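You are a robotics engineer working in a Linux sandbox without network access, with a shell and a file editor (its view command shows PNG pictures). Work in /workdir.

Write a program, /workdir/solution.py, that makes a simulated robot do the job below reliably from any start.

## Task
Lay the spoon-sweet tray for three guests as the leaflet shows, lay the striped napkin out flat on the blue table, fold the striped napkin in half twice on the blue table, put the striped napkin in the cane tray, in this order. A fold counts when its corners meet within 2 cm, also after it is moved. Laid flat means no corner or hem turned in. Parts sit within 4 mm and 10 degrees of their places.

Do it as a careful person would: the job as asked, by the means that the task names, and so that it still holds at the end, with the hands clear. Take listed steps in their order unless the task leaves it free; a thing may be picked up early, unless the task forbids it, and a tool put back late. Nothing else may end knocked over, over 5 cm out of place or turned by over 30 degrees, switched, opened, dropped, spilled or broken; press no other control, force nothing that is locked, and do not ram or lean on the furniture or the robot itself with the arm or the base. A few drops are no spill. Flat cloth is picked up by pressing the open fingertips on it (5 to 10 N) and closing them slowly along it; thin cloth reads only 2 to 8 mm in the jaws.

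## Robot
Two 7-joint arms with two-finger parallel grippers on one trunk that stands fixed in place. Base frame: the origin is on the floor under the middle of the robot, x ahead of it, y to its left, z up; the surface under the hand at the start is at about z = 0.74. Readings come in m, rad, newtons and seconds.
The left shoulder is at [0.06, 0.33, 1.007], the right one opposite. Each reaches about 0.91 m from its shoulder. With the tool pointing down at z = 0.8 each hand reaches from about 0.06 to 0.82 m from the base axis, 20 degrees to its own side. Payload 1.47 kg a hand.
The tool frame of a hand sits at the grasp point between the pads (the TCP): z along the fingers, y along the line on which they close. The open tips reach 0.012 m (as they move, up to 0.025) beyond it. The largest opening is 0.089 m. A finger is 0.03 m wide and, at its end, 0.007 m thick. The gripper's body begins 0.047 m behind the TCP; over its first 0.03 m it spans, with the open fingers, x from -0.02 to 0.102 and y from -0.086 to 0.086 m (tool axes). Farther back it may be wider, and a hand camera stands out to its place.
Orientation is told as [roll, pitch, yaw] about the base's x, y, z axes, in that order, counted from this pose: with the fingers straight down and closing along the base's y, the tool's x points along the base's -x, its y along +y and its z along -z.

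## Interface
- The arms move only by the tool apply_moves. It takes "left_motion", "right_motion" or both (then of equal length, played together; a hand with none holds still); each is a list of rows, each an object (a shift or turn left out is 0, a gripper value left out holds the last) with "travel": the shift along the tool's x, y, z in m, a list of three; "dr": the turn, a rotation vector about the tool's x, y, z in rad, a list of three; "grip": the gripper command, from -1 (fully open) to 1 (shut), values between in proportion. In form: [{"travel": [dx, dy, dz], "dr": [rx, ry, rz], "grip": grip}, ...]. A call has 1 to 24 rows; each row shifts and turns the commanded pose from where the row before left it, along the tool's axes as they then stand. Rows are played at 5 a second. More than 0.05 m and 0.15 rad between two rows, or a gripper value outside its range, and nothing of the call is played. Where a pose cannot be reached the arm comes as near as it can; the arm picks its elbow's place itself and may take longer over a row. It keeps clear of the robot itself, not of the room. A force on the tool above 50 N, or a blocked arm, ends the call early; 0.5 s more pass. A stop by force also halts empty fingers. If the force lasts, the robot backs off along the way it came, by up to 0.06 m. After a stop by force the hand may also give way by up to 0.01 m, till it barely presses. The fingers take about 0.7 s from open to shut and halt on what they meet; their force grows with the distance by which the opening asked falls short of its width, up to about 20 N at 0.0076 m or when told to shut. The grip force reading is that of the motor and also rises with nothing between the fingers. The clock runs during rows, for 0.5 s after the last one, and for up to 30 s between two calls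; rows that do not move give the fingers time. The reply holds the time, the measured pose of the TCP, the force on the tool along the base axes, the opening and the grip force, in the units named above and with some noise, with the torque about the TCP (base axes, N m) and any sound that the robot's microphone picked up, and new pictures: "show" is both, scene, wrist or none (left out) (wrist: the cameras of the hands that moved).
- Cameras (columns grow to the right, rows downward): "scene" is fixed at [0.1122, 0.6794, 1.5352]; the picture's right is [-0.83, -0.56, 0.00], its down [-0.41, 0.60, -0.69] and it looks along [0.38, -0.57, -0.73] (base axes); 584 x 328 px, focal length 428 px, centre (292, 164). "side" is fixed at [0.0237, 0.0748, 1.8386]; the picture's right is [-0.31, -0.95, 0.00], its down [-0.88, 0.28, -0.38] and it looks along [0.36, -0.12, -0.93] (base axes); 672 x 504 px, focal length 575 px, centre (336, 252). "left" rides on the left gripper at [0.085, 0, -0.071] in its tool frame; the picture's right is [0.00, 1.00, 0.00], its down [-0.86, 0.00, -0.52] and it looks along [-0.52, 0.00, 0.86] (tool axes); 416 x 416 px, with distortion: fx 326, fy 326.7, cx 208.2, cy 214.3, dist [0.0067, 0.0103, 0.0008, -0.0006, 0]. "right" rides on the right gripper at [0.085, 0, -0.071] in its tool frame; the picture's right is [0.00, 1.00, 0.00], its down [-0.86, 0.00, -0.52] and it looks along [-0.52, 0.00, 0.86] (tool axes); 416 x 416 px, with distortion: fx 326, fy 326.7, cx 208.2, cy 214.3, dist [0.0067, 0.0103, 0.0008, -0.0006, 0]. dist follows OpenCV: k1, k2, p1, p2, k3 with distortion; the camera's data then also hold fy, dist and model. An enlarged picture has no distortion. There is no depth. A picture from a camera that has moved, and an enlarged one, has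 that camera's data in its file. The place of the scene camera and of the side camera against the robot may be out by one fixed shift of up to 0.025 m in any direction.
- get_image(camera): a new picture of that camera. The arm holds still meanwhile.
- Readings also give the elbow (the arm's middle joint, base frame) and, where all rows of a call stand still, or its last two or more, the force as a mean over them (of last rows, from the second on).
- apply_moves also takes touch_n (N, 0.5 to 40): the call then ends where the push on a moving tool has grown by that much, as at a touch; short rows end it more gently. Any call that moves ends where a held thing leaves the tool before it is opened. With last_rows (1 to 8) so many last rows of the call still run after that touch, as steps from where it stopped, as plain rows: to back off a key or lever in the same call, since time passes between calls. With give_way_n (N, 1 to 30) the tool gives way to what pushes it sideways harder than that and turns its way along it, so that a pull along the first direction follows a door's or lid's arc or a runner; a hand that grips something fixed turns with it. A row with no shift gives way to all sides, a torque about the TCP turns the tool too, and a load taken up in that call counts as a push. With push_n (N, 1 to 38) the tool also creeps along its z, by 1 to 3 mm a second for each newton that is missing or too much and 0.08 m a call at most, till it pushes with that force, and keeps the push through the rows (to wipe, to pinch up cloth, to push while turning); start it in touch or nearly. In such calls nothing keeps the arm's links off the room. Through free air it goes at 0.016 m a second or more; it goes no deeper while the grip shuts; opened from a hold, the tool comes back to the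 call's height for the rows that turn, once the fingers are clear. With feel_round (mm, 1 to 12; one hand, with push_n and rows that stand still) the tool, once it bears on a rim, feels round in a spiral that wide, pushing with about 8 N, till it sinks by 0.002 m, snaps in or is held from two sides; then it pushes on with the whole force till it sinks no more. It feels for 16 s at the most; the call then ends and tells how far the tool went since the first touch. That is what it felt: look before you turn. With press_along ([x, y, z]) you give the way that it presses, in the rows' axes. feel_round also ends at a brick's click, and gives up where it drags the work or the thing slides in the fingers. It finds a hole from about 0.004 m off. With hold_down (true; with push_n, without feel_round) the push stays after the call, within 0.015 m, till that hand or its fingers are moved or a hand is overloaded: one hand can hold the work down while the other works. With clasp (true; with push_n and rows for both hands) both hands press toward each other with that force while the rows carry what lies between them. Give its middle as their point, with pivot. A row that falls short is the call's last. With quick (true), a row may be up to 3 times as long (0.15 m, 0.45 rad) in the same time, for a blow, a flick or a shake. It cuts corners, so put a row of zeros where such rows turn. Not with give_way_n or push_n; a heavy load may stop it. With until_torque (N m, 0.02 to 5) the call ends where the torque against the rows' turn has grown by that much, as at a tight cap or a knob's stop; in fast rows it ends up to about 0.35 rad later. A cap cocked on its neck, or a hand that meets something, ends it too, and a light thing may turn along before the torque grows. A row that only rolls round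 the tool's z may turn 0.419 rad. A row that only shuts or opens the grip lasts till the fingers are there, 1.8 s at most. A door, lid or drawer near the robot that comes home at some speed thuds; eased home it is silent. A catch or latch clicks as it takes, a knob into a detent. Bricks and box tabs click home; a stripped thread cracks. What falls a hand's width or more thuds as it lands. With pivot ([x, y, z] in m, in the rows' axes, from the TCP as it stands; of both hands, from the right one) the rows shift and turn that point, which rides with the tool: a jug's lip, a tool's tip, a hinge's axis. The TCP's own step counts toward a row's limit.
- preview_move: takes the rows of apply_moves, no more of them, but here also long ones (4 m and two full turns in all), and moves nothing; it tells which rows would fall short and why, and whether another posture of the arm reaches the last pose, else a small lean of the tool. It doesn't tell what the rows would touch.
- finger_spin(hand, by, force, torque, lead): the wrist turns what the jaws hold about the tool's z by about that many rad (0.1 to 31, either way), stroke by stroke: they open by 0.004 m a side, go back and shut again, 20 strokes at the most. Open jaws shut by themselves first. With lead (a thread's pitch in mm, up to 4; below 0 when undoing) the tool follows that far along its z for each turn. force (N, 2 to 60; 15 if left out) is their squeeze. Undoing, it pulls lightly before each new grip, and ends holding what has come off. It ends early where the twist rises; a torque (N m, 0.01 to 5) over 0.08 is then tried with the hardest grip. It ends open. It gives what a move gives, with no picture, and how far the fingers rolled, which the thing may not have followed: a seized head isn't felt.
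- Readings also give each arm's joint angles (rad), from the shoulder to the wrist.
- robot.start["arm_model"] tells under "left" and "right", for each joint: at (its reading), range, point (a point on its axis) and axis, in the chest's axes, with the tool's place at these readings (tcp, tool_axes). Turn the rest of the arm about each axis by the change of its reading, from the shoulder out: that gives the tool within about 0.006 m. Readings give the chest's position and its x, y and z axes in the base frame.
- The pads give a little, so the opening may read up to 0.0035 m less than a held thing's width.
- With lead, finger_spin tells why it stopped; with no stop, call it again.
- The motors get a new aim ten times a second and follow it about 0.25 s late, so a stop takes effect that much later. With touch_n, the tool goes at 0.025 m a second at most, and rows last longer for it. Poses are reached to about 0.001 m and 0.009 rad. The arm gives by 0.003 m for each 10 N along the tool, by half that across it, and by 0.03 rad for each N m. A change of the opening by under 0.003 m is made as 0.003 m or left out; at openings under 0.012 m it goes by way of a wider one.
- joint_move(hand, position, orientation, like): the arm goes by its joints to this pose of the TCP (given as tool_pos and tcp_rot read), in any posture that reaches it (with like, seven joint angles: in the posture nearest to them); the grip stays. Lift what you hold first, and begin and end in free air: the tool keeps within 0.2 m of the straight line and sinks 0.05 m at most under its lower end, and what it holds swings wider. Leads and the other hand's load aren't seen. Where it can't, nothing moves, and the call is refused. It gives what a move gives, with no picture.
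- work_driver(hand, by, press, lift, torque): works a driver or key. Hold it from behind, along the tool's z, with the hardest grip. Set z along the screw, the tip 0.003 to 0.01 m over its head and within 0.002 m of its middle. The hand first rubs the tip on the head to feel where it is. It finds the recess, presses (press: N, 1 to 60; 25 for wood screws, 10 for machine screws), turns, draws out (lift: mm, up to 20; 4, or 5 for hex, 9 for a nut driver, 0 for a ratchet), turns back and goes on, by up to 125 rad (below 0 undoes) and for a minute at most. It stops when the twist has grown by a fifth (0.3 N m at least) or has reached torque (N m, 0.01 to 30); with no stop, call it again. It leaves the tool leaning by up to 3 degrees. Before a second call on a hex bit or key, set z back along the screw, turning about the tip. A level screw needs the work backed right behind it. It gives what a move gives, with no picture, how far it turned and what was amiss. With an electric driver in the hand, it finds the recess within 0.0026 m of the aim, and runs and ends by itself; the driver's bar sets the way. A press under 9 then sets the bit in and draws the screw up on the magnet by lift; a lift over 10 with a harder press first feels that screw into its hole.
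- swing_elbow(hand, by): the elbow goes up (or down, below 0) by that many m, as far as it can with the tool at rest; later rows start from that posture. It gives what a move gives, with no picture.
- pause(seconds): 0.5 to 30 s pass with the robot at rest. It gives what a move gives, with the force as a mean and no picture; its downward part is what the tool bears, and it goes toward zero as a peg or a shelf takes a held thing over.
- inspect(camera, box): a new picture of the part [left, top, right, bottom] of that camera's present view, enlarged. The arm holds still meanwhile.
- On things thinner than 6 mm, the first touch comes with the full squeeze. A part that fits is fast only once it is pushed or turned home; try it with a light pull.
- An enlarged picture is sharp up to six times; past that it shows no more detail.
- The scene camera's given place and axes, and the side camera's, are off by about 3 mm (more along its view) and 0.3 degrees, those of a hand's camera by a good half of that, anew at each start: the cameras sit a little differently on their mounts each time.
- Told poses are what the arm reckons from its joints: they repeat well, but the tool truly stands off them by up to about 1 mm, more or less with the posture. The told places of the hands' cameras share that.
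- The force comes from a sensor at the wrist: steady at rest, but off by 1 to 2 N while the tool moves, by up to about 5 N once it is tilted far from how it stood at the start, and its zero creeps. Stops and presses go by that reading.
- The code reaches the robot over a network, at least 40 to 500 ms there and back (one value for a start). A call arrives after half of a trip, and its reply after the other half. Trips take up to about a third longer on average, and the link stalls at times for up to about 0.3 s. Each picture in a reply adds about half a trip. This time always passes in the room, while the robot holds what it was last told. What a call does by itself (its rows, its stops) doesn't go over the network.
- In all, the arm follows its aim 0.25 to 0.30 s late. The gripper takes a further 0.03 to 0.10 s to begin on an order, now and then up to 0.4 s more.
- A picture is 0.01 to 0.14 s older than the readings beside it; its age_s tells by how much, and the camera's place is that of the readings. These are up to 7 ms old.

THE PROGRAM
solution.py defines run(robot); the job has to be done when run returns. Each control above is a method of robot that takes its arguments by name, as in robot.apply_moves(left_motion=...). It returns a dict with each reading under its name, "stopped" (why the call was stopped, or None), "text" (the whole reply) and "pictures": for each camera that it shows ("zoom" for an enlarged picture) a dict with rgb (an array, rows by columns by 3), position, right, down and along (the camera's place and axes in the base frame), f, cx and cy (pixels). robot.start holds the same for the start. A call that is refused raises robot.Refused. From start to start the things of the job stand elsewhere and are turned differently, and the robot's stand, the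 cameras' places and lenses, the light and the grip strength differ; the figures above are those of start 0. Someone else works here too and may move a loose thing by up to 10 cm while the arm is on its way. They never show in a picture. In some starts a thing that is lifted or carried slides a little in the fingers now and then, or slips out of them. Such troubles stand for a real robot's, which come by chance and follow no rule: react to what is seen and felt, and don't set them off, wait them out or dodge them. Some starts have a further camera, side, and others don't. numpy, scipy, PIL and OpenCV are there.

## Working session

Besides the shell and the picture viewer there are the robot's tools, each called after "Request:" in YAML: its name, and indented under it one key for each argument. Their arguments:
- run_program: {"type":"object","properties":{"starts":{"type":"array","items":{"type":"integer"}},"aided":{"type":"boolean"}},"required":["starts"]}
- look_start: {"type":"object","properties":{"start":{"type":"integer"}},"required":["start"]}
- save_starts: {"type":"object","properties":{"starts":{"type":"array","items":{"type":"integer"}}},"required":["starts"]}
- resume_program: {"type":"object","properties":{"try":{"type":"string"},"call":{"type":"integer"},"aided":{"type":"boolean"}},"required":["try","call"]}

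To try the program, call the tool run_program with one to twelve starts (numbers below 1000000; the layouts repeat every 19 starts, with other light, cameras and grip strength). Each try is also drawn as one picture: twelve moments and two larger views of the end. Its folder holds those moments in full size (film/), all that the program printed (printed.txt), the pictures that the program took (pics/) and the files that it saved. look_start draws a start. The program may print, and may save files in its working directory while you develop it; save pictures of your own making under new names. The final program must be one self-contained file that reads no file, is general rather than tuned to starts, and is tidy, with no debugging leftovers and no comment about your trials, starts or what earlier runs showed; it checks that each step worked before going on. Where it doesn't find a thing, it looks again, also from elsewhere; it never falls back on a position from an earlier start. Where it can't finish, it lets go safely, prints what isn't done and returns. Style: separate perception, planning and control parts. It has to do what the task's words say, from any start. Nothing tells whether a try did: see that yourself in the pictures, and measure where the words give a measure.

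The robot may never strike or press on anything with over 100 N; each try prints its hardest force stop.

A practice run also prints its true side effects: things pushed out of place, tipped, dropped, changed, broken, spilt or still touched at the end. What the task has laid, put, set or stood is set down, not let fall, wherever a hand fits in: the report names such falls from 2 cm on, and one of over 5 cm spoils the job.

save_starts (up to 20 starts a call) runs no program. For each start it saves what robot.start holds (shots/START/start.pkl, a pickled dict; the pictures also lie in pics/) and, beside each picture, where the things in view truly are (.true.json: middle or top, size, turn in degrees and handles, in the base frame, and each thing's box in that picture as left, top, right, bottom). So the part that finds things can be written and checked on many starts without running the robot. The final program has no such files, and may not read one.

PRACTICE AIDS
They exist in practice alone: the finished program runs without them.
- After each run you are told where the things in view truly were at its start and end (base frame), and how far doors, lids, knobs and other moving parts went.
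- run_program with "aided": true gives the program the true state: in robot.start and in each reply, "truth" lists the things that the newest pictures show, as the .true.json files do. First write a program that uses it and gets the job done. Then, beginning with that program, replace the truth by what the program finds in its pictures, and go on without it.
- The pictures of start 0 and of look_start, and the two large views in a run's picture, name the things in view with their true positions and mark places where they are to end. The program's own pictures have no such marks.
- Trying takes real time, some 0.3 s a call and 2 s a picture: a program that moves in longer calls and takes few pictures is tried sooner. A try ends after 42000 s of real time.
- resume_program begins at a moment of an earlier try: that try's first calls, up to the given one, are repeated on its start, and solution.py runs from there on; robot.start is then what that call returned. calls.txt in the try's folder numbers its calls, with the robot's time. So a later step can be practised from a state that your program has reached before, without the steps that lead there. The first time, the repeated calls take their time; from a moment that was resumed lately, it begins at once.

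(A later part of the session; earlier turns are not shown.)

```bash
cd /workdir; cat dev/p2b_napkin.py; cat dev/xw.py; cat dev/cl.py dev/t10.py dev/t34.py
```

```text
NAPKIN_SIDE = 0.27
NAPKIN = Kind("napkin", (NAPKIN_SIDE / 2, NAPKIN_SIDE / 2), 0.0, 0.002, period=np.pi / 2)
SHORTEST_SIDES = np.array([(0.26, 0.26), (0.122, 0.255), (0.12, 0.12)])
LONGEST_SIDES = np.array([(0.29, 0.29), (0.15, 0.292), (0.152, 0.158)])
DEEPEST_FLAWS = (0.0085, 0.016, 0.016)
STRIPE_FROM_HEM = {True: 0.0445, False: 0.032}
REDNESS = np.array([1.0, -1.0, 0.0])


def is_cloth(colour):
    return colour @ WARMTH > 0.3


@dataclass
class Tip:
    """A place where the napkin's outline juts out: the way it points, the angle that the outline turns by,
    and how much it looks like one of the napkin's own corners."""
    xy: np.ndarray
    outward: np.ndarray
    turn: float
    likeness: float


@dataclass
class Flaw:
    """A place on the napkin's proper outline, and how far inside of it the cloth ends."""
    xy: np.ndarray
    outward: np.ndarray
    depth: float


class Cloth:
    """The napkin as views from above show it: the patch of warm colour on the table that has the most red in it."""

    def __init__(self, views, grid, scene):
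        self.grid = grid
        in_picture = colour_field(views, grid, 0.001, lambda colour: 1) > 0
        views = [view.without(scene.solids()) for view in views]
        warm = colour_field(views, grid, 0.001, is_cloth) * (scene.table.gap(grid.xy) < -0.002)
        self.red = colour_field(views, grid, 0.001, lambda colour: np.clip((colour @ REDNESS - 0.5) / 0.4, 0, 1))
        labels, count = ndimage.label(ndimage.binary_opening(warm > 0.5, iterations=2))
        reds = ndimage.sum_labels(self.red, labels, np.arange(1, count + 2))
        self.mask = ndimage.binary_fill_holes(labels == reds.argmax() + 1)
        self.share = self.mask.sum() * (grid.cell / NAPKIN_SIDE) ** 2
        self.found = self.share > 0.08
        self.whole = self.found and in_picture[ndimage.binary_dilation(self.mask, iterations=3)].all()
        self.inside = (ndimage.distance_transform_edt(self.mask) - ndimage.distance_transform_edt(~self.mask)) * grid.cell
        if self.found:
            self.centre = grid.xy[self.mask].mean(0)
            self.outline = grid.xy[self.mask & ~ndimage.binary_erosion(self.mask)]

    def box(self):
        return box_round(self.outline)

    def corners(self):
        """The outline's four outermost points, counterclockwise."""
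        ways = heading(self.box().yaw + (np.arange(4) + 0.5) * np.pi / 2)
        return self.outline[(self.outline @ ways).argmax(0)]

    def tips(self):
        """The places that stay outermost over a wide range of directions, counterclockwise."""
        ways = heading(np.arange(120) * np.pi / 60)
        outermost, tips = self.outline[(self.outline @ ways).argmax(0)], []
        close = np.linalg.norm(outermost[:, None] - outermost, axis=-1) < 0.008
        while close.sum(1).max() >= 8:
            group = close[close.sum(1).argmax()].copy()
            outward = unit(ways[:, group].sum(1))
            xy = self.outline[(self.outline @ outward).argmax()]
            tips.append(Tip(xy, outward, group.sum() * np.pi / 60, self.corner_likeness(xy)))
            close[group] = close[:, group] = False
        return sorted(tips, key=lambda tip: bearing(tip.outward))

    def corner_likeness(self, xy):
        """How well two hems at a right angle, with the first stripe at its proper distance, fit at a point."""
        spots = xy + patch((-0.002, 0, 0.002), (-0.002, 0, 0.002))
        angles, short, best = np.arange(0, 2 * np.pi, 0.06), np.linspace(0.003, 0.024, 6), 0.0
        cloth, red = self.mask.astype(np.float32), self.red
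        for red_hem, mirror in itertools.product((True, False), (1, -1)):
            stripe = STRIPE_FROM_HEM[red_hem]
            long = np.linspace(0.003, stripe + 0.005, 10)
            tests = [(1 - cloth, patch(short - 0.004, (-0.003, -0.007))), (1 - cloth, patch((-0.003, -0.007), long - 0.004)),
                     (cloth, patch(short, 0.002)), (cloth, patch(0.002, long)),
                     (cloth - red, patch(short[:4], np.linspace(0.008, stripe - 0.01, 4))),
                     (red, patch(short[:4], (stripe - 0.003, stripe + 0.003))),
                     (0.3 + 0.7 * red if red_hem else 1 - red, patch(short, 0.0015))]
            axes = np.stack([heading(angles).T, mirror * heading(angles + np.pi / 2).T], 1)
            shares = [self.grid.read(layer, spots[:, None, None] + points @ axes).mean(-1) for layer, points in tests]
            best = max(best, np.prod(shares, 0).max())
        return best

    def frame(self):
        """The points where straight lines along the four sides meet."""
        corners, lines = self.corners(), []
        for a, b in zip(corners, np.roll(corners, -1, 0)):
            along, across = ((self.outline - a) @ turn2(bearing(b - a))).T
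            side = self.outline[(np.abs(along - dist(a, b) / 2) < 0.43 * dist(a, b) + 0.002) & (np.abs(across) < 0.05)]
            dx, dy, x, y = cv2.fitLine(np.float32(1000 * side), cv2.DIST_HUBER, 2, 0.01, 0.01).ravel()
            lines.append((dy, -dx, (dy * x - dx * y) / 1000))
        pairs = [np.array([lines[k - 1], lines[k]]) for k in range(4)]
        return np.array([np.linalg.lstsq(pair[:, :2], pair[:, 2], rcond=None)[0] for pair in pairs])

    def flaws(self):
        """The places where the napkin falls short of its frame, the worst first."""
        frame, flaws = self.frame(), []
        spots = np.vstack(np.linspace(frame, np.roll(frame, 1, 0), 40))
        while len(spots):
            worst = spots[self.grid.read(self.inside, spots).argmin()]
            ranges = np.linalg.norm(self.outline - worst, axis=1)
            near = self.outline[ranges < 1.15 * ranges.min() + 1e-4].mean(0)
            flaws.append(Flaw(worst, unit(unit(worst - near) + unit(worst - self.centre)), -self.grid.read(self.inside, worst)))
            spots = spots[np.linalg.norm(spots - worst, axis=1) > 0.07]
        return flaws

    def flaw(self):
        return self.flaws()[0]

    def lies_folded(self, folds):
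        """Whether the outline is that of the napkin folded so many times, with no corner or hem turned in."""
        sides = np.array([np.sort(np.linalg.norm(four - np.roll(four, 1, 0), axis=1)) for four in (self.corners(), self.frame())])
        return ((sides > SHORTEST_SIDES[folds].repeat(2)).all() and (sides < LONGEST_SIDES[folds].repeat(2)).all()
                and self.flaw().depth < DEEPEST_FLAWS[folds])

    def same_as(self, other):
        return other is not None and np.abs(other.grid.read(other.inside, self.outline)).mean() < 0.004

    def agrees_with(self, view, scene):
        """Whether a closer view still shows the napkin's edge where it was."""
        colour, seen = view.without(scene.solids()).sample(lifted(self.grid.xy, 0.001))
        band = seen & (np.abs(np.abs(self.inside) - 0.012) < 0.005) & (scene.table.gap(self.grid.xy) < -0.005)
        return band.sum() < 300 or (is_cloth(colour) == self.mask)[band].mean() > (0.85 if self.share > 0.9 else 0.72)


def stripes_in(view, scene):
    """The smallest rectangle round the napkin's stripes near the cane tray, or None if none lie in that tray."""
    grid = Grid.around(scene.basket.xy, 0.16, 0.001)
    view = view.without([solid for solid in scene.solids() if solid is not scene.basket])
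    red = grid.xy[ndimage.binary_opening(colour_field([view], grid, 0.01, lambda colour: colour @ REDNESS > 1.0) > 0.5, iterations=2)]
    if (scene.basket.gap(red) < -0.01).sum() > 200:
        return box_round(red)


def lies_stowed(stripes, basket):
    return (stripes is not None and basket.gap(stripes.corners()).max() < 0.0
            and 0.045 < min(stripes.kind.half) and abs(max(stripes.kind.half) - NAPKIN_SIDE / 4) < 0.011)

import random
def _lay(self, cloth, face, hems):
    best = None
    for hem in hems:
        if abs(wrap(hem.yaw - self.site.yaw)) < 2.1:
            tip = lambda h: Tip(hem.end(h), None, 0, 0)
            c = plan_spreading(cloth, tip('left'), tip('right'), PLAIN, self.site, self.scene.solids(), face)
            if best is None or min(c.margin, 0.005) > min(best.margin, 0.005): best = c
    carry = best
    if carry is None or carry.margin < -0.002: return self.spread(cloth)
    note('FLIP' if face < 0 else 'RELAY', carry.down[-1], carry.margin)
    self.pinch_up(cloth, carry)
    self.trace(carry, carry.up, 0.18)
    span = self.stretch(carry)
    self.trace(carry, [replace(line, span=span) for line in carry.down])
    for p in carry.pinches.values(): p.shift = face * p.shift
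    self.undo_pinches(carry)
    self.scene.napkin = self.site.xy; self.wiped = []; self.last_share = 0.5
    self.last_held = [carry.down[-1].end(hand) for hand in HANDS]
def _closeups(self, cloth):
    for k, xy in enumerate(cloth.frame()):
        poses = [viewing_pose(lifted(xy, 0), 0.26, bearing(cloth.centre - xy) + t, 0.6, 0.0) for t in (0, 0.3, -0.3, 0.6, -0.6)]
        pose = max(poses, key=lambda p: min(room_alone('right', p), clearance([p], hand_points(MAX_OPENING), self.scene.solids())[0] - 0.01, 0.01))
        if room_alone('right', pose) > 0:
            self.bench.travel('right', pose, MAX_OPENING); self.bench.look('right'); note('CLOSE', self.arms.robot.n, *xy)
def run(robot):
    random.seed(ticket())
    B = Bench(robot); B.survey(); note('TRAY DONE', robot.n); robot.tag = 'cloth'
    F = NapkinFolder(B); folds = 0; tries = {}
    try:
        F.make_room()
        while _time.time() - _T0 < 55 * 60:
            cloth = F.view()
            C = np.array([t for t in robot.truth if t['name'] == 'striped napkin'][0]['own_corners'])
            try:
                if folds == 1 and cloth.lies_folded(1) and random.random() < 0.6:
                    F.fold(cloth, 1); folds = 2; continue
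                folds = 0
                Fr = cloth.frame() if cloth.share > 0.9 else np.zeros((4, 2)); sides = np.linalg.norm(Fr - np.roll(Fr, 1, 0), axis=1)
                if sides.min() > 0.26 and sides.max() < 0.295 and cloth.flaw().depth < 0.032:
                    if not F.wiped: tries = {}; _closeups(F, cloth)
                    todo = []
                    for i, p in enumerate(C):
                        f = Fr[np.linalg.norm(Fr - p[:2], axis=1).argmin()]
                        if dist(f, p[:2]) > 0.008 or p[2] > 0.7455 or any(w.depth > 0.0075 and dist(w.xy, f) < 0.04 for w in cloth.flaws()):
                            todo.append((i, Flaw(f, unit(f - Fr.mean(0)), dist(f, p[:2]))))
                    todo += [(4, w) for w in cloth.flaws() if w.depth > 0.008 and np.linalg.norm(Fr - w.xy, axis=1).min() >= 0.04]
                    for i, flaw in todo:
                        if tries.get(i, 0) < 3:
                            OPT.update(gap=random.choice((0.001, 0.0017, 0.0026)), wipe=random.choice((5, 10)))
                            w = plan_wipe(flaw, B.scene.solids())
                            if w.margin > 0:
                                tries[i] = tries.get(i, 0) + 1
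                                note('OPT', 'wipe=%d/%g' % (OPT['wipe'], 1000 * OPT['gap']), 'corner=%d' % i); F.wipe(cloth, flaw, w); break
                            note('NOWIPE', flaw, w.margin)
                    else:
                        if cloth.flaw().depth < 0.0085: F.fold(cloth, 0); folds = 1
                        else: _lay(F, cloth, -1, sorted(hems_of(cloth), key=lambda h: dist(h.middle, cloth.flaw().xy) * random.choice((1, -1))))
                else:
                    F.spread(cloth)
            except Setback as s: note('SETBACK', s)
    except Trouble as t: note('TROUBLE', t)
    for hand in HANDS: B.park(hand)
# compact cloth log: cl.py 'run*'
import sys,glob,re
for d in sorted(glob.glob('/workdir/runs/'+sys.argv[1]),key=lambda s:int(s.split('start')[-1])):
    out=[]; on=False; opt={}
    for l in open(d+'/log.txt'):
        w=l.split()
        if l.startswith('TRAY DONE'): on=True
        if l.startswith('TROUBLE'): out.append('!'+l[8:50].strip())
        if not on: continue
        if l.startswith('OPT'): opt=dict(x.split('=') for x in w[1:])
        if l.startswith('SNAP view'):
            s=float(w[4]); m=re.search(r'box \[ ?(\d+) +(\d+)\] d (-?\d+)(?: T ([\d.]+) \[(.*?)\])?',l); D=sorted(map(int,m[5].split(','))) if m[5] else [0]*6
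            x='d'+m[3] if s>0.85 else 'e%d[%s,%s]d%s'%(D[1],m[1],m[2],m[3]) if D[1]<50 and D[2]>220 else 'E%d[%s,%s]d%s'%(D[5],m[1],m[2],m[3]) if D[5]<90 else ''
            out.append('| #%s %d%s'%(w[2],round(s*100),x))
        elif l.startswith('WIPE'): out.append('WIPE%s'%opt.get('wipe',''))
        elif l.startswith('FLIP'): out.append('FLIP')
        elif l.startswith('TUG'): out.append('HI' if re.search(r'h0\.3',l) else 'tug')
        elif l.startswith('FOLD'): out.append('FOLD(%s)'%'/'.join('%.0f'%(1000*float(opt[k])) for k in ('lag','sag','run') if k in opt))
        elif l.startswith('STOW'): out.append('STOW')
        elif l.startswith('PINCH'):
            m=re.search(r'opening=([\d.]+), push=(\d+), cover=([\d.]+), inset=([\d.]+), turn=([\d.]+)',l)
            k={('0.038','6'):'',('0.038','3'):'L',('0.038','4'):'A',('0.05','10'):'F',('0.044','3'):'I',('0.038','5'):'',('0.038','8'):'',('0.05','7'):'F',('0.06','8'):''}.get((m[1],m[2]),'%s/%s:'%(m[1][3:],m[2]))
            out.append(k+'/'.join(x[1:] for x in w[1:3] if x[0] in 'lr'))
        elif l.startswith('SETBACK'): out.append('x'+w[-2][:4]+w[-1][:4])
        elif l.startswith('ALL'): out.append('DONE')
        elif l.startswith('TRACE'): out.append('t:'+w[1])
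        elif l.startswith('Traceback'): out.append('CRASH')
    print(d.split('start')[-1],' '.join(out)); print()
# top views of given pictures: t10.py cols size run:n,n ...
import sys; sys.path.insert(0,'/workdir/dev')
from t5 import *
cols,size=int(sys.argv[1]),int(sys.argv[2]); T=[]
for a in sys.argv[3:]:
    pat,ns=a.split(':'); d=glob.glob(f'/workdir/runs/{pat}')[0]
    for n in ns.split(','):
        v=load(f'{d}/c{int(n):03d}.pkl'); t=[t for t in v.truth if t['name']=='striped napkin'][0]; C=np.array(t['own_corners'])
        W=0.18 if t["lies_open"]>0.36 else 0.115; g=Grid.around(t["centre"][:2],W,2*W/size)
        o=cv2.remap(v.picture['rgb'],v.project(lifted(g.xy,0.001)).astype(np.float32),None,cv2.INTER_CUBIC)[size-1::-1,size-1::-1].copy()
        for i,p in enumerate(C):
            q=size-1-(p[:2]-g.low)/g.cell; q=(int(round(q[1])),int(round(q[0]))); cv2.circle(o,q,2,(0,255,0),1); cv2.putText(o,'%d:%d'%(i,round((p[2]-.74)*1000)),(q[0]+4-34*(i>1),q[1]-3+15*(i%2)),0,0.36,(0,0,255),1)
        cv2.putText(o,'%s#%s T%.2f'%(d[-3:],n,t['lies_open']),(3,13),0,0.4,(255,255,255),1); T.append(o)
montage(T,cols)
import sys; sys.path.insert(0,'/workdir/dev')
from t32 import *
last=None
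for s in allsteps(*sys.argv[1:]):
    a,b=s['a'],s['b']
    if s['d']!=last: print('\n'+s['d'][-3:],end=' '); last=s['d']
    f=lambda st:'%.0f'%(100*st['share'])+('' if 'off' not in st or st['share']<0.9 else ('s' if st['sides'].min()<260 else '')+'['+' '.join('%.0f/%.0f'%(st['off'][i],st['z'][i]) for i in range(4) if st['off'][i]>8 or st['z'][i]>5.5)+']')
    if s['kind']=='wipe' and 'setback' not in s and 'corner' in s.get('opt',''):
        i=int(s['opt'].split('corner=')[1]); o=s['opt'].split()[0][5:]
        mv=1000*np.median(np.linalg.norm(b['C'][:,:2]-a['C'][:,:2],axis=1))
        print('W%s c%d'%(o,i),('%.0f/%.0f>%.0f/%.0f'%(a['off'][i],a['z'][i],b['off'][i],b['z'][i]) if i<4 else 'd%.0f>%.0f'%(a['d'],b['d'])) if 'off' in a and 'off' in b else '?','m%.0f |'%mv,end=' ')
    else:
        D=np.sort([1000*dist(p,q) for p,q in itertools.combinations(b['C'],2)])
        print({'spread':'','tug':'t','flip':'FLIP','fold':'FOLD','wipe':'W'}.get(s['kind'],s['kind'])+('x' if 'setback' in s else ''),('e%.0f'%D[1] if b['share']>0.4 else 'E%.0f'%D[5]) if s['kind']=='fold' else f(b),'|',end=' ')
```

```bash
cd /workdir; cat dev/p1_geometry.py dev/p4_control.py dev/p9_run.py
```

```text
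"""Lays the spoon-sweet tray, then spreads, folds and stows the striped napkin."""
import copy
import itertools
from dataclasses import dataclass, field, replace

import cv2
import numpy as np
from scipy import ndimage, optimize
from scipy.spatial.transform import Rotation

# ======================================================================================
# Geometry
# ======================================================================================

TABLE_Z = 0.74
HANDS = ("left", "right")
SIDE = {"left": 1, "right": -1}
SHOULDER = {"left": np.array([0.06, 0.33, 1.007]), "right": np.array([0.06, -0.33, 1.007])}
TOOL_DOWN = np.diag([-1.0, 1.0, -1.0])
CAMERA_AT = np.array([0.085, 0.0, -0.071])
CAMERA_PITCH = 0.543
MAX_OPENING = 0.0887
UP = np.array([0.0, 0.0, 1.0])


class Trouble(Exception):
    """A step that cannot be completed."""


def wrap(angle, period=2 * np.pi):
    return (angle + period / 2) % period - period / 2


def unit(v):
    v = np.asarray(v, float)
    return v / max(np.linalg.norm(v), 1e-12)


def heading(angle):
    return np.array([np.cos(angle), np.sin(angle)])


def bearing(v):
    return float(np.arctan2(v[1], v[0]))


def turn2(angle):
    c, s = np.cos(angle), np.sin(angle)
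    return np.array([[c, -s], [s, c]])


def dist(a, b):
    return float(np.linalg.norm(np.asarray(a, float) - np.asarray(b, float)))


def patch(xs, ys):
    return np.array(list(itertools.product(np.atleast_1d(xs), np.atleast_1d(ys))))


def lifted(xy, height):
    """Table points raised to a height over the table top."""
    xy = np.asarray(xy, float)[..., :2]
    z = np.broadcast_to(TABLE_Z + np.asarray(height, float), xy.shape[:-1])
    return np.concatenate([xy, z[..., None]], -1)


def rotation(vector):
    return cv2.Rodrigues(np.asarray(vector, float))[0]


class Pose:
    """A tool pose: place, turn about the vertical, and the way the fingers lean from straight down."""

    def __init__(self, p, yaw=0.0, lean=(0.0, 0.0)):
        self.p, self.yaw, self.lean = np.array(p, float), float(yaw), np.array(lean, float)
        self.R = rotation([self.lean[1], -self.lean[0], 0.0]) @ rotation([0.0, 0.0, self.yaw]) @ TOOL_DOWN

    @staticmethod
    def from_axes(p, R, near_yaw):
        z = R[:, 2]
        lean = unit(z[:2]) * np.arctan2(np.hypot(z[0], z[1]), -z[2])
        upright = rotation([lean[1], -lean[0], 0.0]).T @ R @ TOOL_DOWN
        return Pose(p, near_yaw + wrap(bearing(upright[:, 0]) - near_yaw), lean)

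    @property
    def xy(self):
        return self.p[:2]

    @property
    def height(self):
        return self.p[2] - TABLE_Z

    def at(self, p):
        return Pose(p, self.yaw, self.lean)

    def moved(self, xy=(0.0, 0.0), up=0.0):
        return self.at(self.p + [xy[0], xy[1], up])

    def at_height(self, height):
        return self.at(lifted(self.p, height))

    def mix(self, other, t):
        return Pose(self.p + (other.p - self.p) * t, self.yaw + (other.yaw - self.yaw) * t,
                    self.lean + (other.lean - self.lean) * t)


def arm_links(hand, pose):
    """With the elbow up: the wrist's place from the shoulder, and the ways of the forearm and of the link after it."""
    z = pose.R[:, 2]
    flange = pose.p - 0.247 * z - SHOULDER[hand]
    out = unit([flange[0], flange[1], 0.0])
    link = unit(out - (out @ z) * z)
    for _ in range(4):
        wrist = flange - 0.076 * link
        span = np.linalg.norm(wrist)
        ahead = wrist / span
        upward = unit(UP - ahead[2] * ahead)
        dip = np.arccos(np.clip((0.3512 ** 2 + span ** 2 - 0.2977 ** 2) / (2 * 0.3512 * span), -1, 1)) + 0.2225
        forearm = np.cos(dip) * ahead - np.sin(dip) * upward
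        link = unit(forearm - (forearm @ z) * z)
    return wrist, forearm, link


def arm_posture(hand, pose):
    """The distance from shoulder to wrist, the wrist's bend, and the tool's turn on the wrist."""
    wrist, forearm, link = arm_links(hand, pose)
    bend = np.arccos(np.clip(forearm @ pose.R[:, 2], -1, 1)) * np.sign(link[:2] @ wrist[:2])
    turn = np.arctan2(link @ -pose.R[:, 1], link @ -pose.R[:, 0]) % (2 * np.pi)
    return np.linalg.norm(wrist), bend, turn


def arms_apart(poses):
    """The room between the two arms, from the shoulders to the hands' cameras."""
    points, radii = [], np.array([0.115, 0.1, 0.09] + [0.055] * 7 + [0.05, 0.045, 0.025])
    for hand in HANDS:
        pose, (wrist, forearm, _) = poses[hand], arm_links(hand, poses[hand])
        points.append(np.vstack([SHOULDER[hand] + np.outer((0.0, 0.33, 0.66), wrist - 0.28 * forearm),
                                 SHOULDER[hand] + wrist - np.outer((0.28, 0.21, 0.14, 0.07, 0.0), forearm),
                                 pose.p - np.outer((0.247, 0.18, 0.12, 0.07), pose.R[:, 2]), pose.p + pose.R @ CAMERA_AT]))
    return (np.linalg.norm(points[0][:, None] - points[1], axis=-1) - radii[:, None] - radii).min()


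def reach_margin(hand, pose):
    """Positive where the arm takes the pose with room to spare; roughly in metres."""
    span, bend, turn = arm_posture(hand, pose)
    return min(0.638 - span, span - 0.165, 0.1 * (bend - 0.2), 0.1 * (np.pi - 0.35 - abs(turn - np.pi)))


def wound(hand, pose):
    """The same pose, with its yaw counted on the branch that the wrist's last joint can follow."""
    ahead = bearing(pose.p - 0.2 * pose.R[:, 2] - SHOULDER[hand])
    near = ahead + arm_posture(hand, pose)[2]
    return Pose(pose.p, near + wrap(pose.yaw - near), pose.lean)


def viewing_pose(target, distance, yaw, slant, row=0.0):
    """The tool pose whose camera sees a point from that distance, `slant` off the vertical toward `yaw`,
    `row` rad above the picture's middle."""
    pose = Pose([0, 0, 0], yaw, heading(yaw) * (slant + row - CAMERA_PITCH))
    sight = np.append(heading(yaw) * np.sin(slant), -np.cos(slant))
    return pose.at(np.asarray(target, float) - distance * sight - pose.R @ CAMERA_AT)


def tip_length(opening):
    """How far the fingertips reach beyond the TCP."""
    return float(np.interp(opening, [0.0, 0.02, 0.04, 0.05, 0.062, 0.075, MAX_OPENING],
                           [0.0248, 0.025, 0.024, 0.0228, 0.0208, 0.0175, 0.012]))

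# ======================================================================================
# Control
# ======================================================================================

ROW_TIME = 0.2
ROWS_PER_CALL = 24
ROW_TURN = 0.14
STILL = {"travel": [0.0, 0.0, 0.0]}


def grip_command(opening):
    return float(np.clip(1 - 2 * opening / MAX_OPENING, -1, 1))


def row_between(a, b):
    return {"travel": (a.R.T @ (b.p - a.p)).tolist(), "dr": Rotation.from_matrix(a.R.T @ b.R).as_rotvec().tolist()}


class Arms:
    """Moves the hands along straight stretches and keeps the newest readings."""

    def __init__(self, robot):
        self.robot = robot
        self.readings = robot.start

    def pose(self, hand):
        p = np.array(self.readings[hand + "_tool_pos"])
        R = Rotation.from_euler("xyz", self.readings[hand + "_tcp_rot"]).as_matrix() @ TOOL_DOWN
        last_joint = self.readings[hand + "_joint angles"][6] * (1 if hand == "left" else -1)
        return Pose.from_axes(p, R, bearing(p - 0.2 * R[:, 2] - SHOULDER[hand]) + np.pi + last_joint)

    def opening(self, hand):
        return self.readings[hand + "_width"]

    def squeeze(self, hand):
        return self.readings[hand + "_grip_force"]

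    def force(self, hand):
        return np.array(self.readings[hand + "_ft_force"])

    def play(self, rows, **options):
        """Plays rows and tells how the call ended: done, touch, lost, short or blocked."""
        self.readings = self.robot.apply_moves(**{hand + "_motion": r for hand, r in rows.items()}, **options)
        stopped = self.readings["stopped"]
        if stopped:
            return "touch" if "as was asked" in stopped else "lost" if "held" in stopped else "blocked"
        return "short" if "out of reach" in self.readings["text"] else "done"

    def rows(self, ways, speed, opening=None):
        """Rows of equal number that take each hand through its poses."""
        tracks = {hand: [self.pose(hand)] for hand in ways}
        for goals in zip(*ways.values()):
            goals = {hand: wound(hand, goal) for hand, goal in zip(ways, goals)}
            steps = 1
            for hand, b in goals.items():
                a = tracks[hand][-1]
                steps = max(steps, dist(a.p, b.p) / (speed * ROW_TIME),
                            (abs(b.yaw - a.yaw) + dist(a.lean, b.lean)) / ROW_TURN)
            steps = int(np.ceil(steps))
            for hand, b in goals.items():
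                a = tracks[hand][-1]
                tracks[hand] += [a.mix(b, (i + 1) / steps) for i in range(steps)]
        grip = {} if opening is None else {"grip": grip_command(opening)}
        return {hand: [dict(row_between(a, b), **grip) for a, b in zip(track, track[1:])] for hand, track in tracks.items()}

    def follow(self, ways, speed=0.22, opening=None, **options):
        rows = self.rows(ways, speed, opening)
        count = len(next(iter(rows.values())))
        for first in range(0, count, ROWS_PER_CALL):
            outcome = self.play({hand: r[first:first + ROWS_PER_CALL] for hand, r in rows.items()}, **options)
            if outcome != "done":
                return outcome
        return "done"

    def go(self, hand, *poses, **options):
        return self.follow({hand: poses}, **options)

    def settle(self, hand, pose, point=(0.0, 0.0, 0.0), tolerance=0.0004):
        """Takes out what the joints' friction leaves of a move, judged at a point that rides with the tool."""
        for _ in range(4):
            now = self.pose(hand)
            off = pose.p + pose.R @ point - now.p - now.R @ point
            if np.linalg.norm(off * [1, 1, 0.3]) < tolerance:
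                break
            self.go(hand, now.at(now.p + off))

    def set_opening(self, hands, opening, rows=2, **options):
        """Opens or shuts the jaws evenly over a number of rows."""
        ramps = {hand: np.linspace(grip_command(self.opening(hand)), grip_command(opening), rows + 1)[1:]
                 for hand in hands}
        return self.play({hand: [{"grip": float(g)} for g in ramp] for hand, ramp in ramps.items()}, **options)

    def rest(self, seconds=0.5):
        self.readings = self.robot.pause(seconds=seconds)

    def raise_elbow(self, hand):
        """Swings the elbow back over the line from shoulder to hand if it has drifted aside."""
        pose = self.pose(hand)
        ahead = unit((pose.p - 0.247 * pose.R[:, 2] - SHOULDER[hand])[:2])
        elbow = np.array(self.readings[hand + "_elbow"]) - SHOULDER[hand]
        if abs(ahead[0] * elbow[1] - ahead[1] * elbow[0]) > 0.06:
            try:
                self.readings = self.robot.swing_elbow(hand=hand, by=0.15)
            except self.robot.Refused:
                pass

    def unwind(self, hand):
        """Where the shoulder has wound up, brings it back with the hand staying where it is, high in free air."""
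        joints, pose = list(self.readings[hand + "_joint angles"]), self.pose(hand)
        if abs(joints[2]) > 0.6:
            joints[:3] = -SIDE[hand] * bearing(arm_links(hand, pose)[0]), 0.0, 0.0
            joints[4] = 0.0
            try:
                self.readings = self.robot.joint_move(hand=hand, position=self.readings[hand + "_tool_pos"],
                                                      orientation=self.readings[hand + "_tcp_rot"], like=joints)
            except self.robot.Refused:
                pass
            note('UNWIND', hand, self.readings[hand + "_joint angles"])

    def picture(self, hand):
        return self.robot.get_image(camera=hand)["pictures"][hand]


class Setback(Exception):
    """An attempt that failed in a way that another one may mend."""


def persist(complaint, step, *arguments, attempts=6):
    """Repeats a step after each setback, and gives up with the complaint in the end."""
    for _ in range(attempts):
        try:
            return step(*arguments)
        except Setback as setback:
            note('SETBACK', setback)
            reason = setback
    raise Trouble(f"{complaint}: {reason}")


class Bench:
    """The arms, their cameras and the scene: looking, and getting about."""

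    def __init__(self, robot):
        self.arms, self.scene = Arms(robot), Scene()
        self.mounts = {hand: np.zeros(6) for hand in HANDS}
        self.tints = {hand: TABLE_TINT for hand in HANDS}
        self.calibrated = set()

    def look(self, hand):
        arms = self.arms
        view = View(arms.picture(hand), hand, arms.pose(hand), arms.opening(hand), self.mounts[hand], self.tints[hand])
        self.tints[hand] = view.tint
        return view

    def travel(self, hand, goal, opening=None, load=np.zeros((0, 3)), solids=None):
        """Takes a hand, with the points of its load, over whatever stands in between."""
        start = self.arms.pose(hand)
        body = np.vstack([hand_points(self.arms.opening(hand) if opening is None else opening), load])
        route = plan_route(hand, start, goal, body, self.scene.solids() if solids is None else solids)
        if opening is not None and route[0].height > start.height + 0.005:
            self.arms.go(hand, route[0])
        outcome = self.arms.go(hand, *route, opening=opening)
        if outcome == "short":
            self.arms.raise_elbow(hand)
            outcome = self.arms.go(hand, *route[-2:])
        return outcome

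    def park(self, hand):
        if dist(self.arms.pose(hand).p, PARKED[hand].p) > 0.02:
            self.travel(hand, PARKED[hand])
        self.arms.unwind(hand)

    def take_turn(self, hand):
        """Clears the table for one hand."""
        self.park(HANDS[hand == "left"])

    def survey(self):
        """Looks the whole table over with both hands, from other places again while something is missing."""
        arms = self.arms
        arms.follow({hand: [arms.pose(hand).at_height(0.36)] for hand in HANDS})
        arms.follow({hand: [survey_pose(hand, SURVEY_SPOTS[hand][0], 0.1)] for hand in HANDS}, opening=MAX_OPENING)
        for shift, slant in ((0.0, 0.1), (0.06, -0.1)):
            views = []
            for hand in HANDS:
                arms.raise_elbow(hand)
                for spot in SURVEY_SPOTS[hand]:
                    arms.go(hand, survey_pose(hand, np.add(spot, shift), slant))
                    views.append(self.look(hand))
                arms.go(hand, PARKED[hand])
            if self.scene.survey(views):
                break
        note('survey', [(t.kind.name, t.xy, round(t.yaw, 2), round(getattr(t, 'match', 0), 2)) for t in self.scene.standing()])
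        return views

    def calibrate(self, hand, tray):
        """Finds how a hand's camera truly sits, from views of a tray with the tool turned on the spot."""
        if hand in self.calibrated:
            return
        views = []
        for pose in calibration_poses(hand, tray, self.scene.solids()):
            self.travel(hand, pose, MAX_OPENING)
            view, before = self.look(hand), tray.xy
            if self.scene.refresh(view, tray):
                views = (views if dist(before, tray.xy) < 0.009 else []) + [view.without(self.scene.upright())]
        if len(views) >= 3:
            found = fit(views, tray, (0.008, 0.004, 0.002, 0.002), mount=self.mounts[hand])
            tray.xy, tray.yaw = found.xy, found.yaw
            self.calibrated.add(hand)
            note('mount', hand, self.mounts[hand] * 1000, found.score)


def run(robot):
    bench = Bench(robot)
    try:
        bench.survey()
        TrayLayer(bench).lay()
        NapkinFolder(bench).tidy_away()
    except Trouble as trouble:
        print("Not done:", trouble)
    for hand in HANDS:
        bench.park(hand)
```

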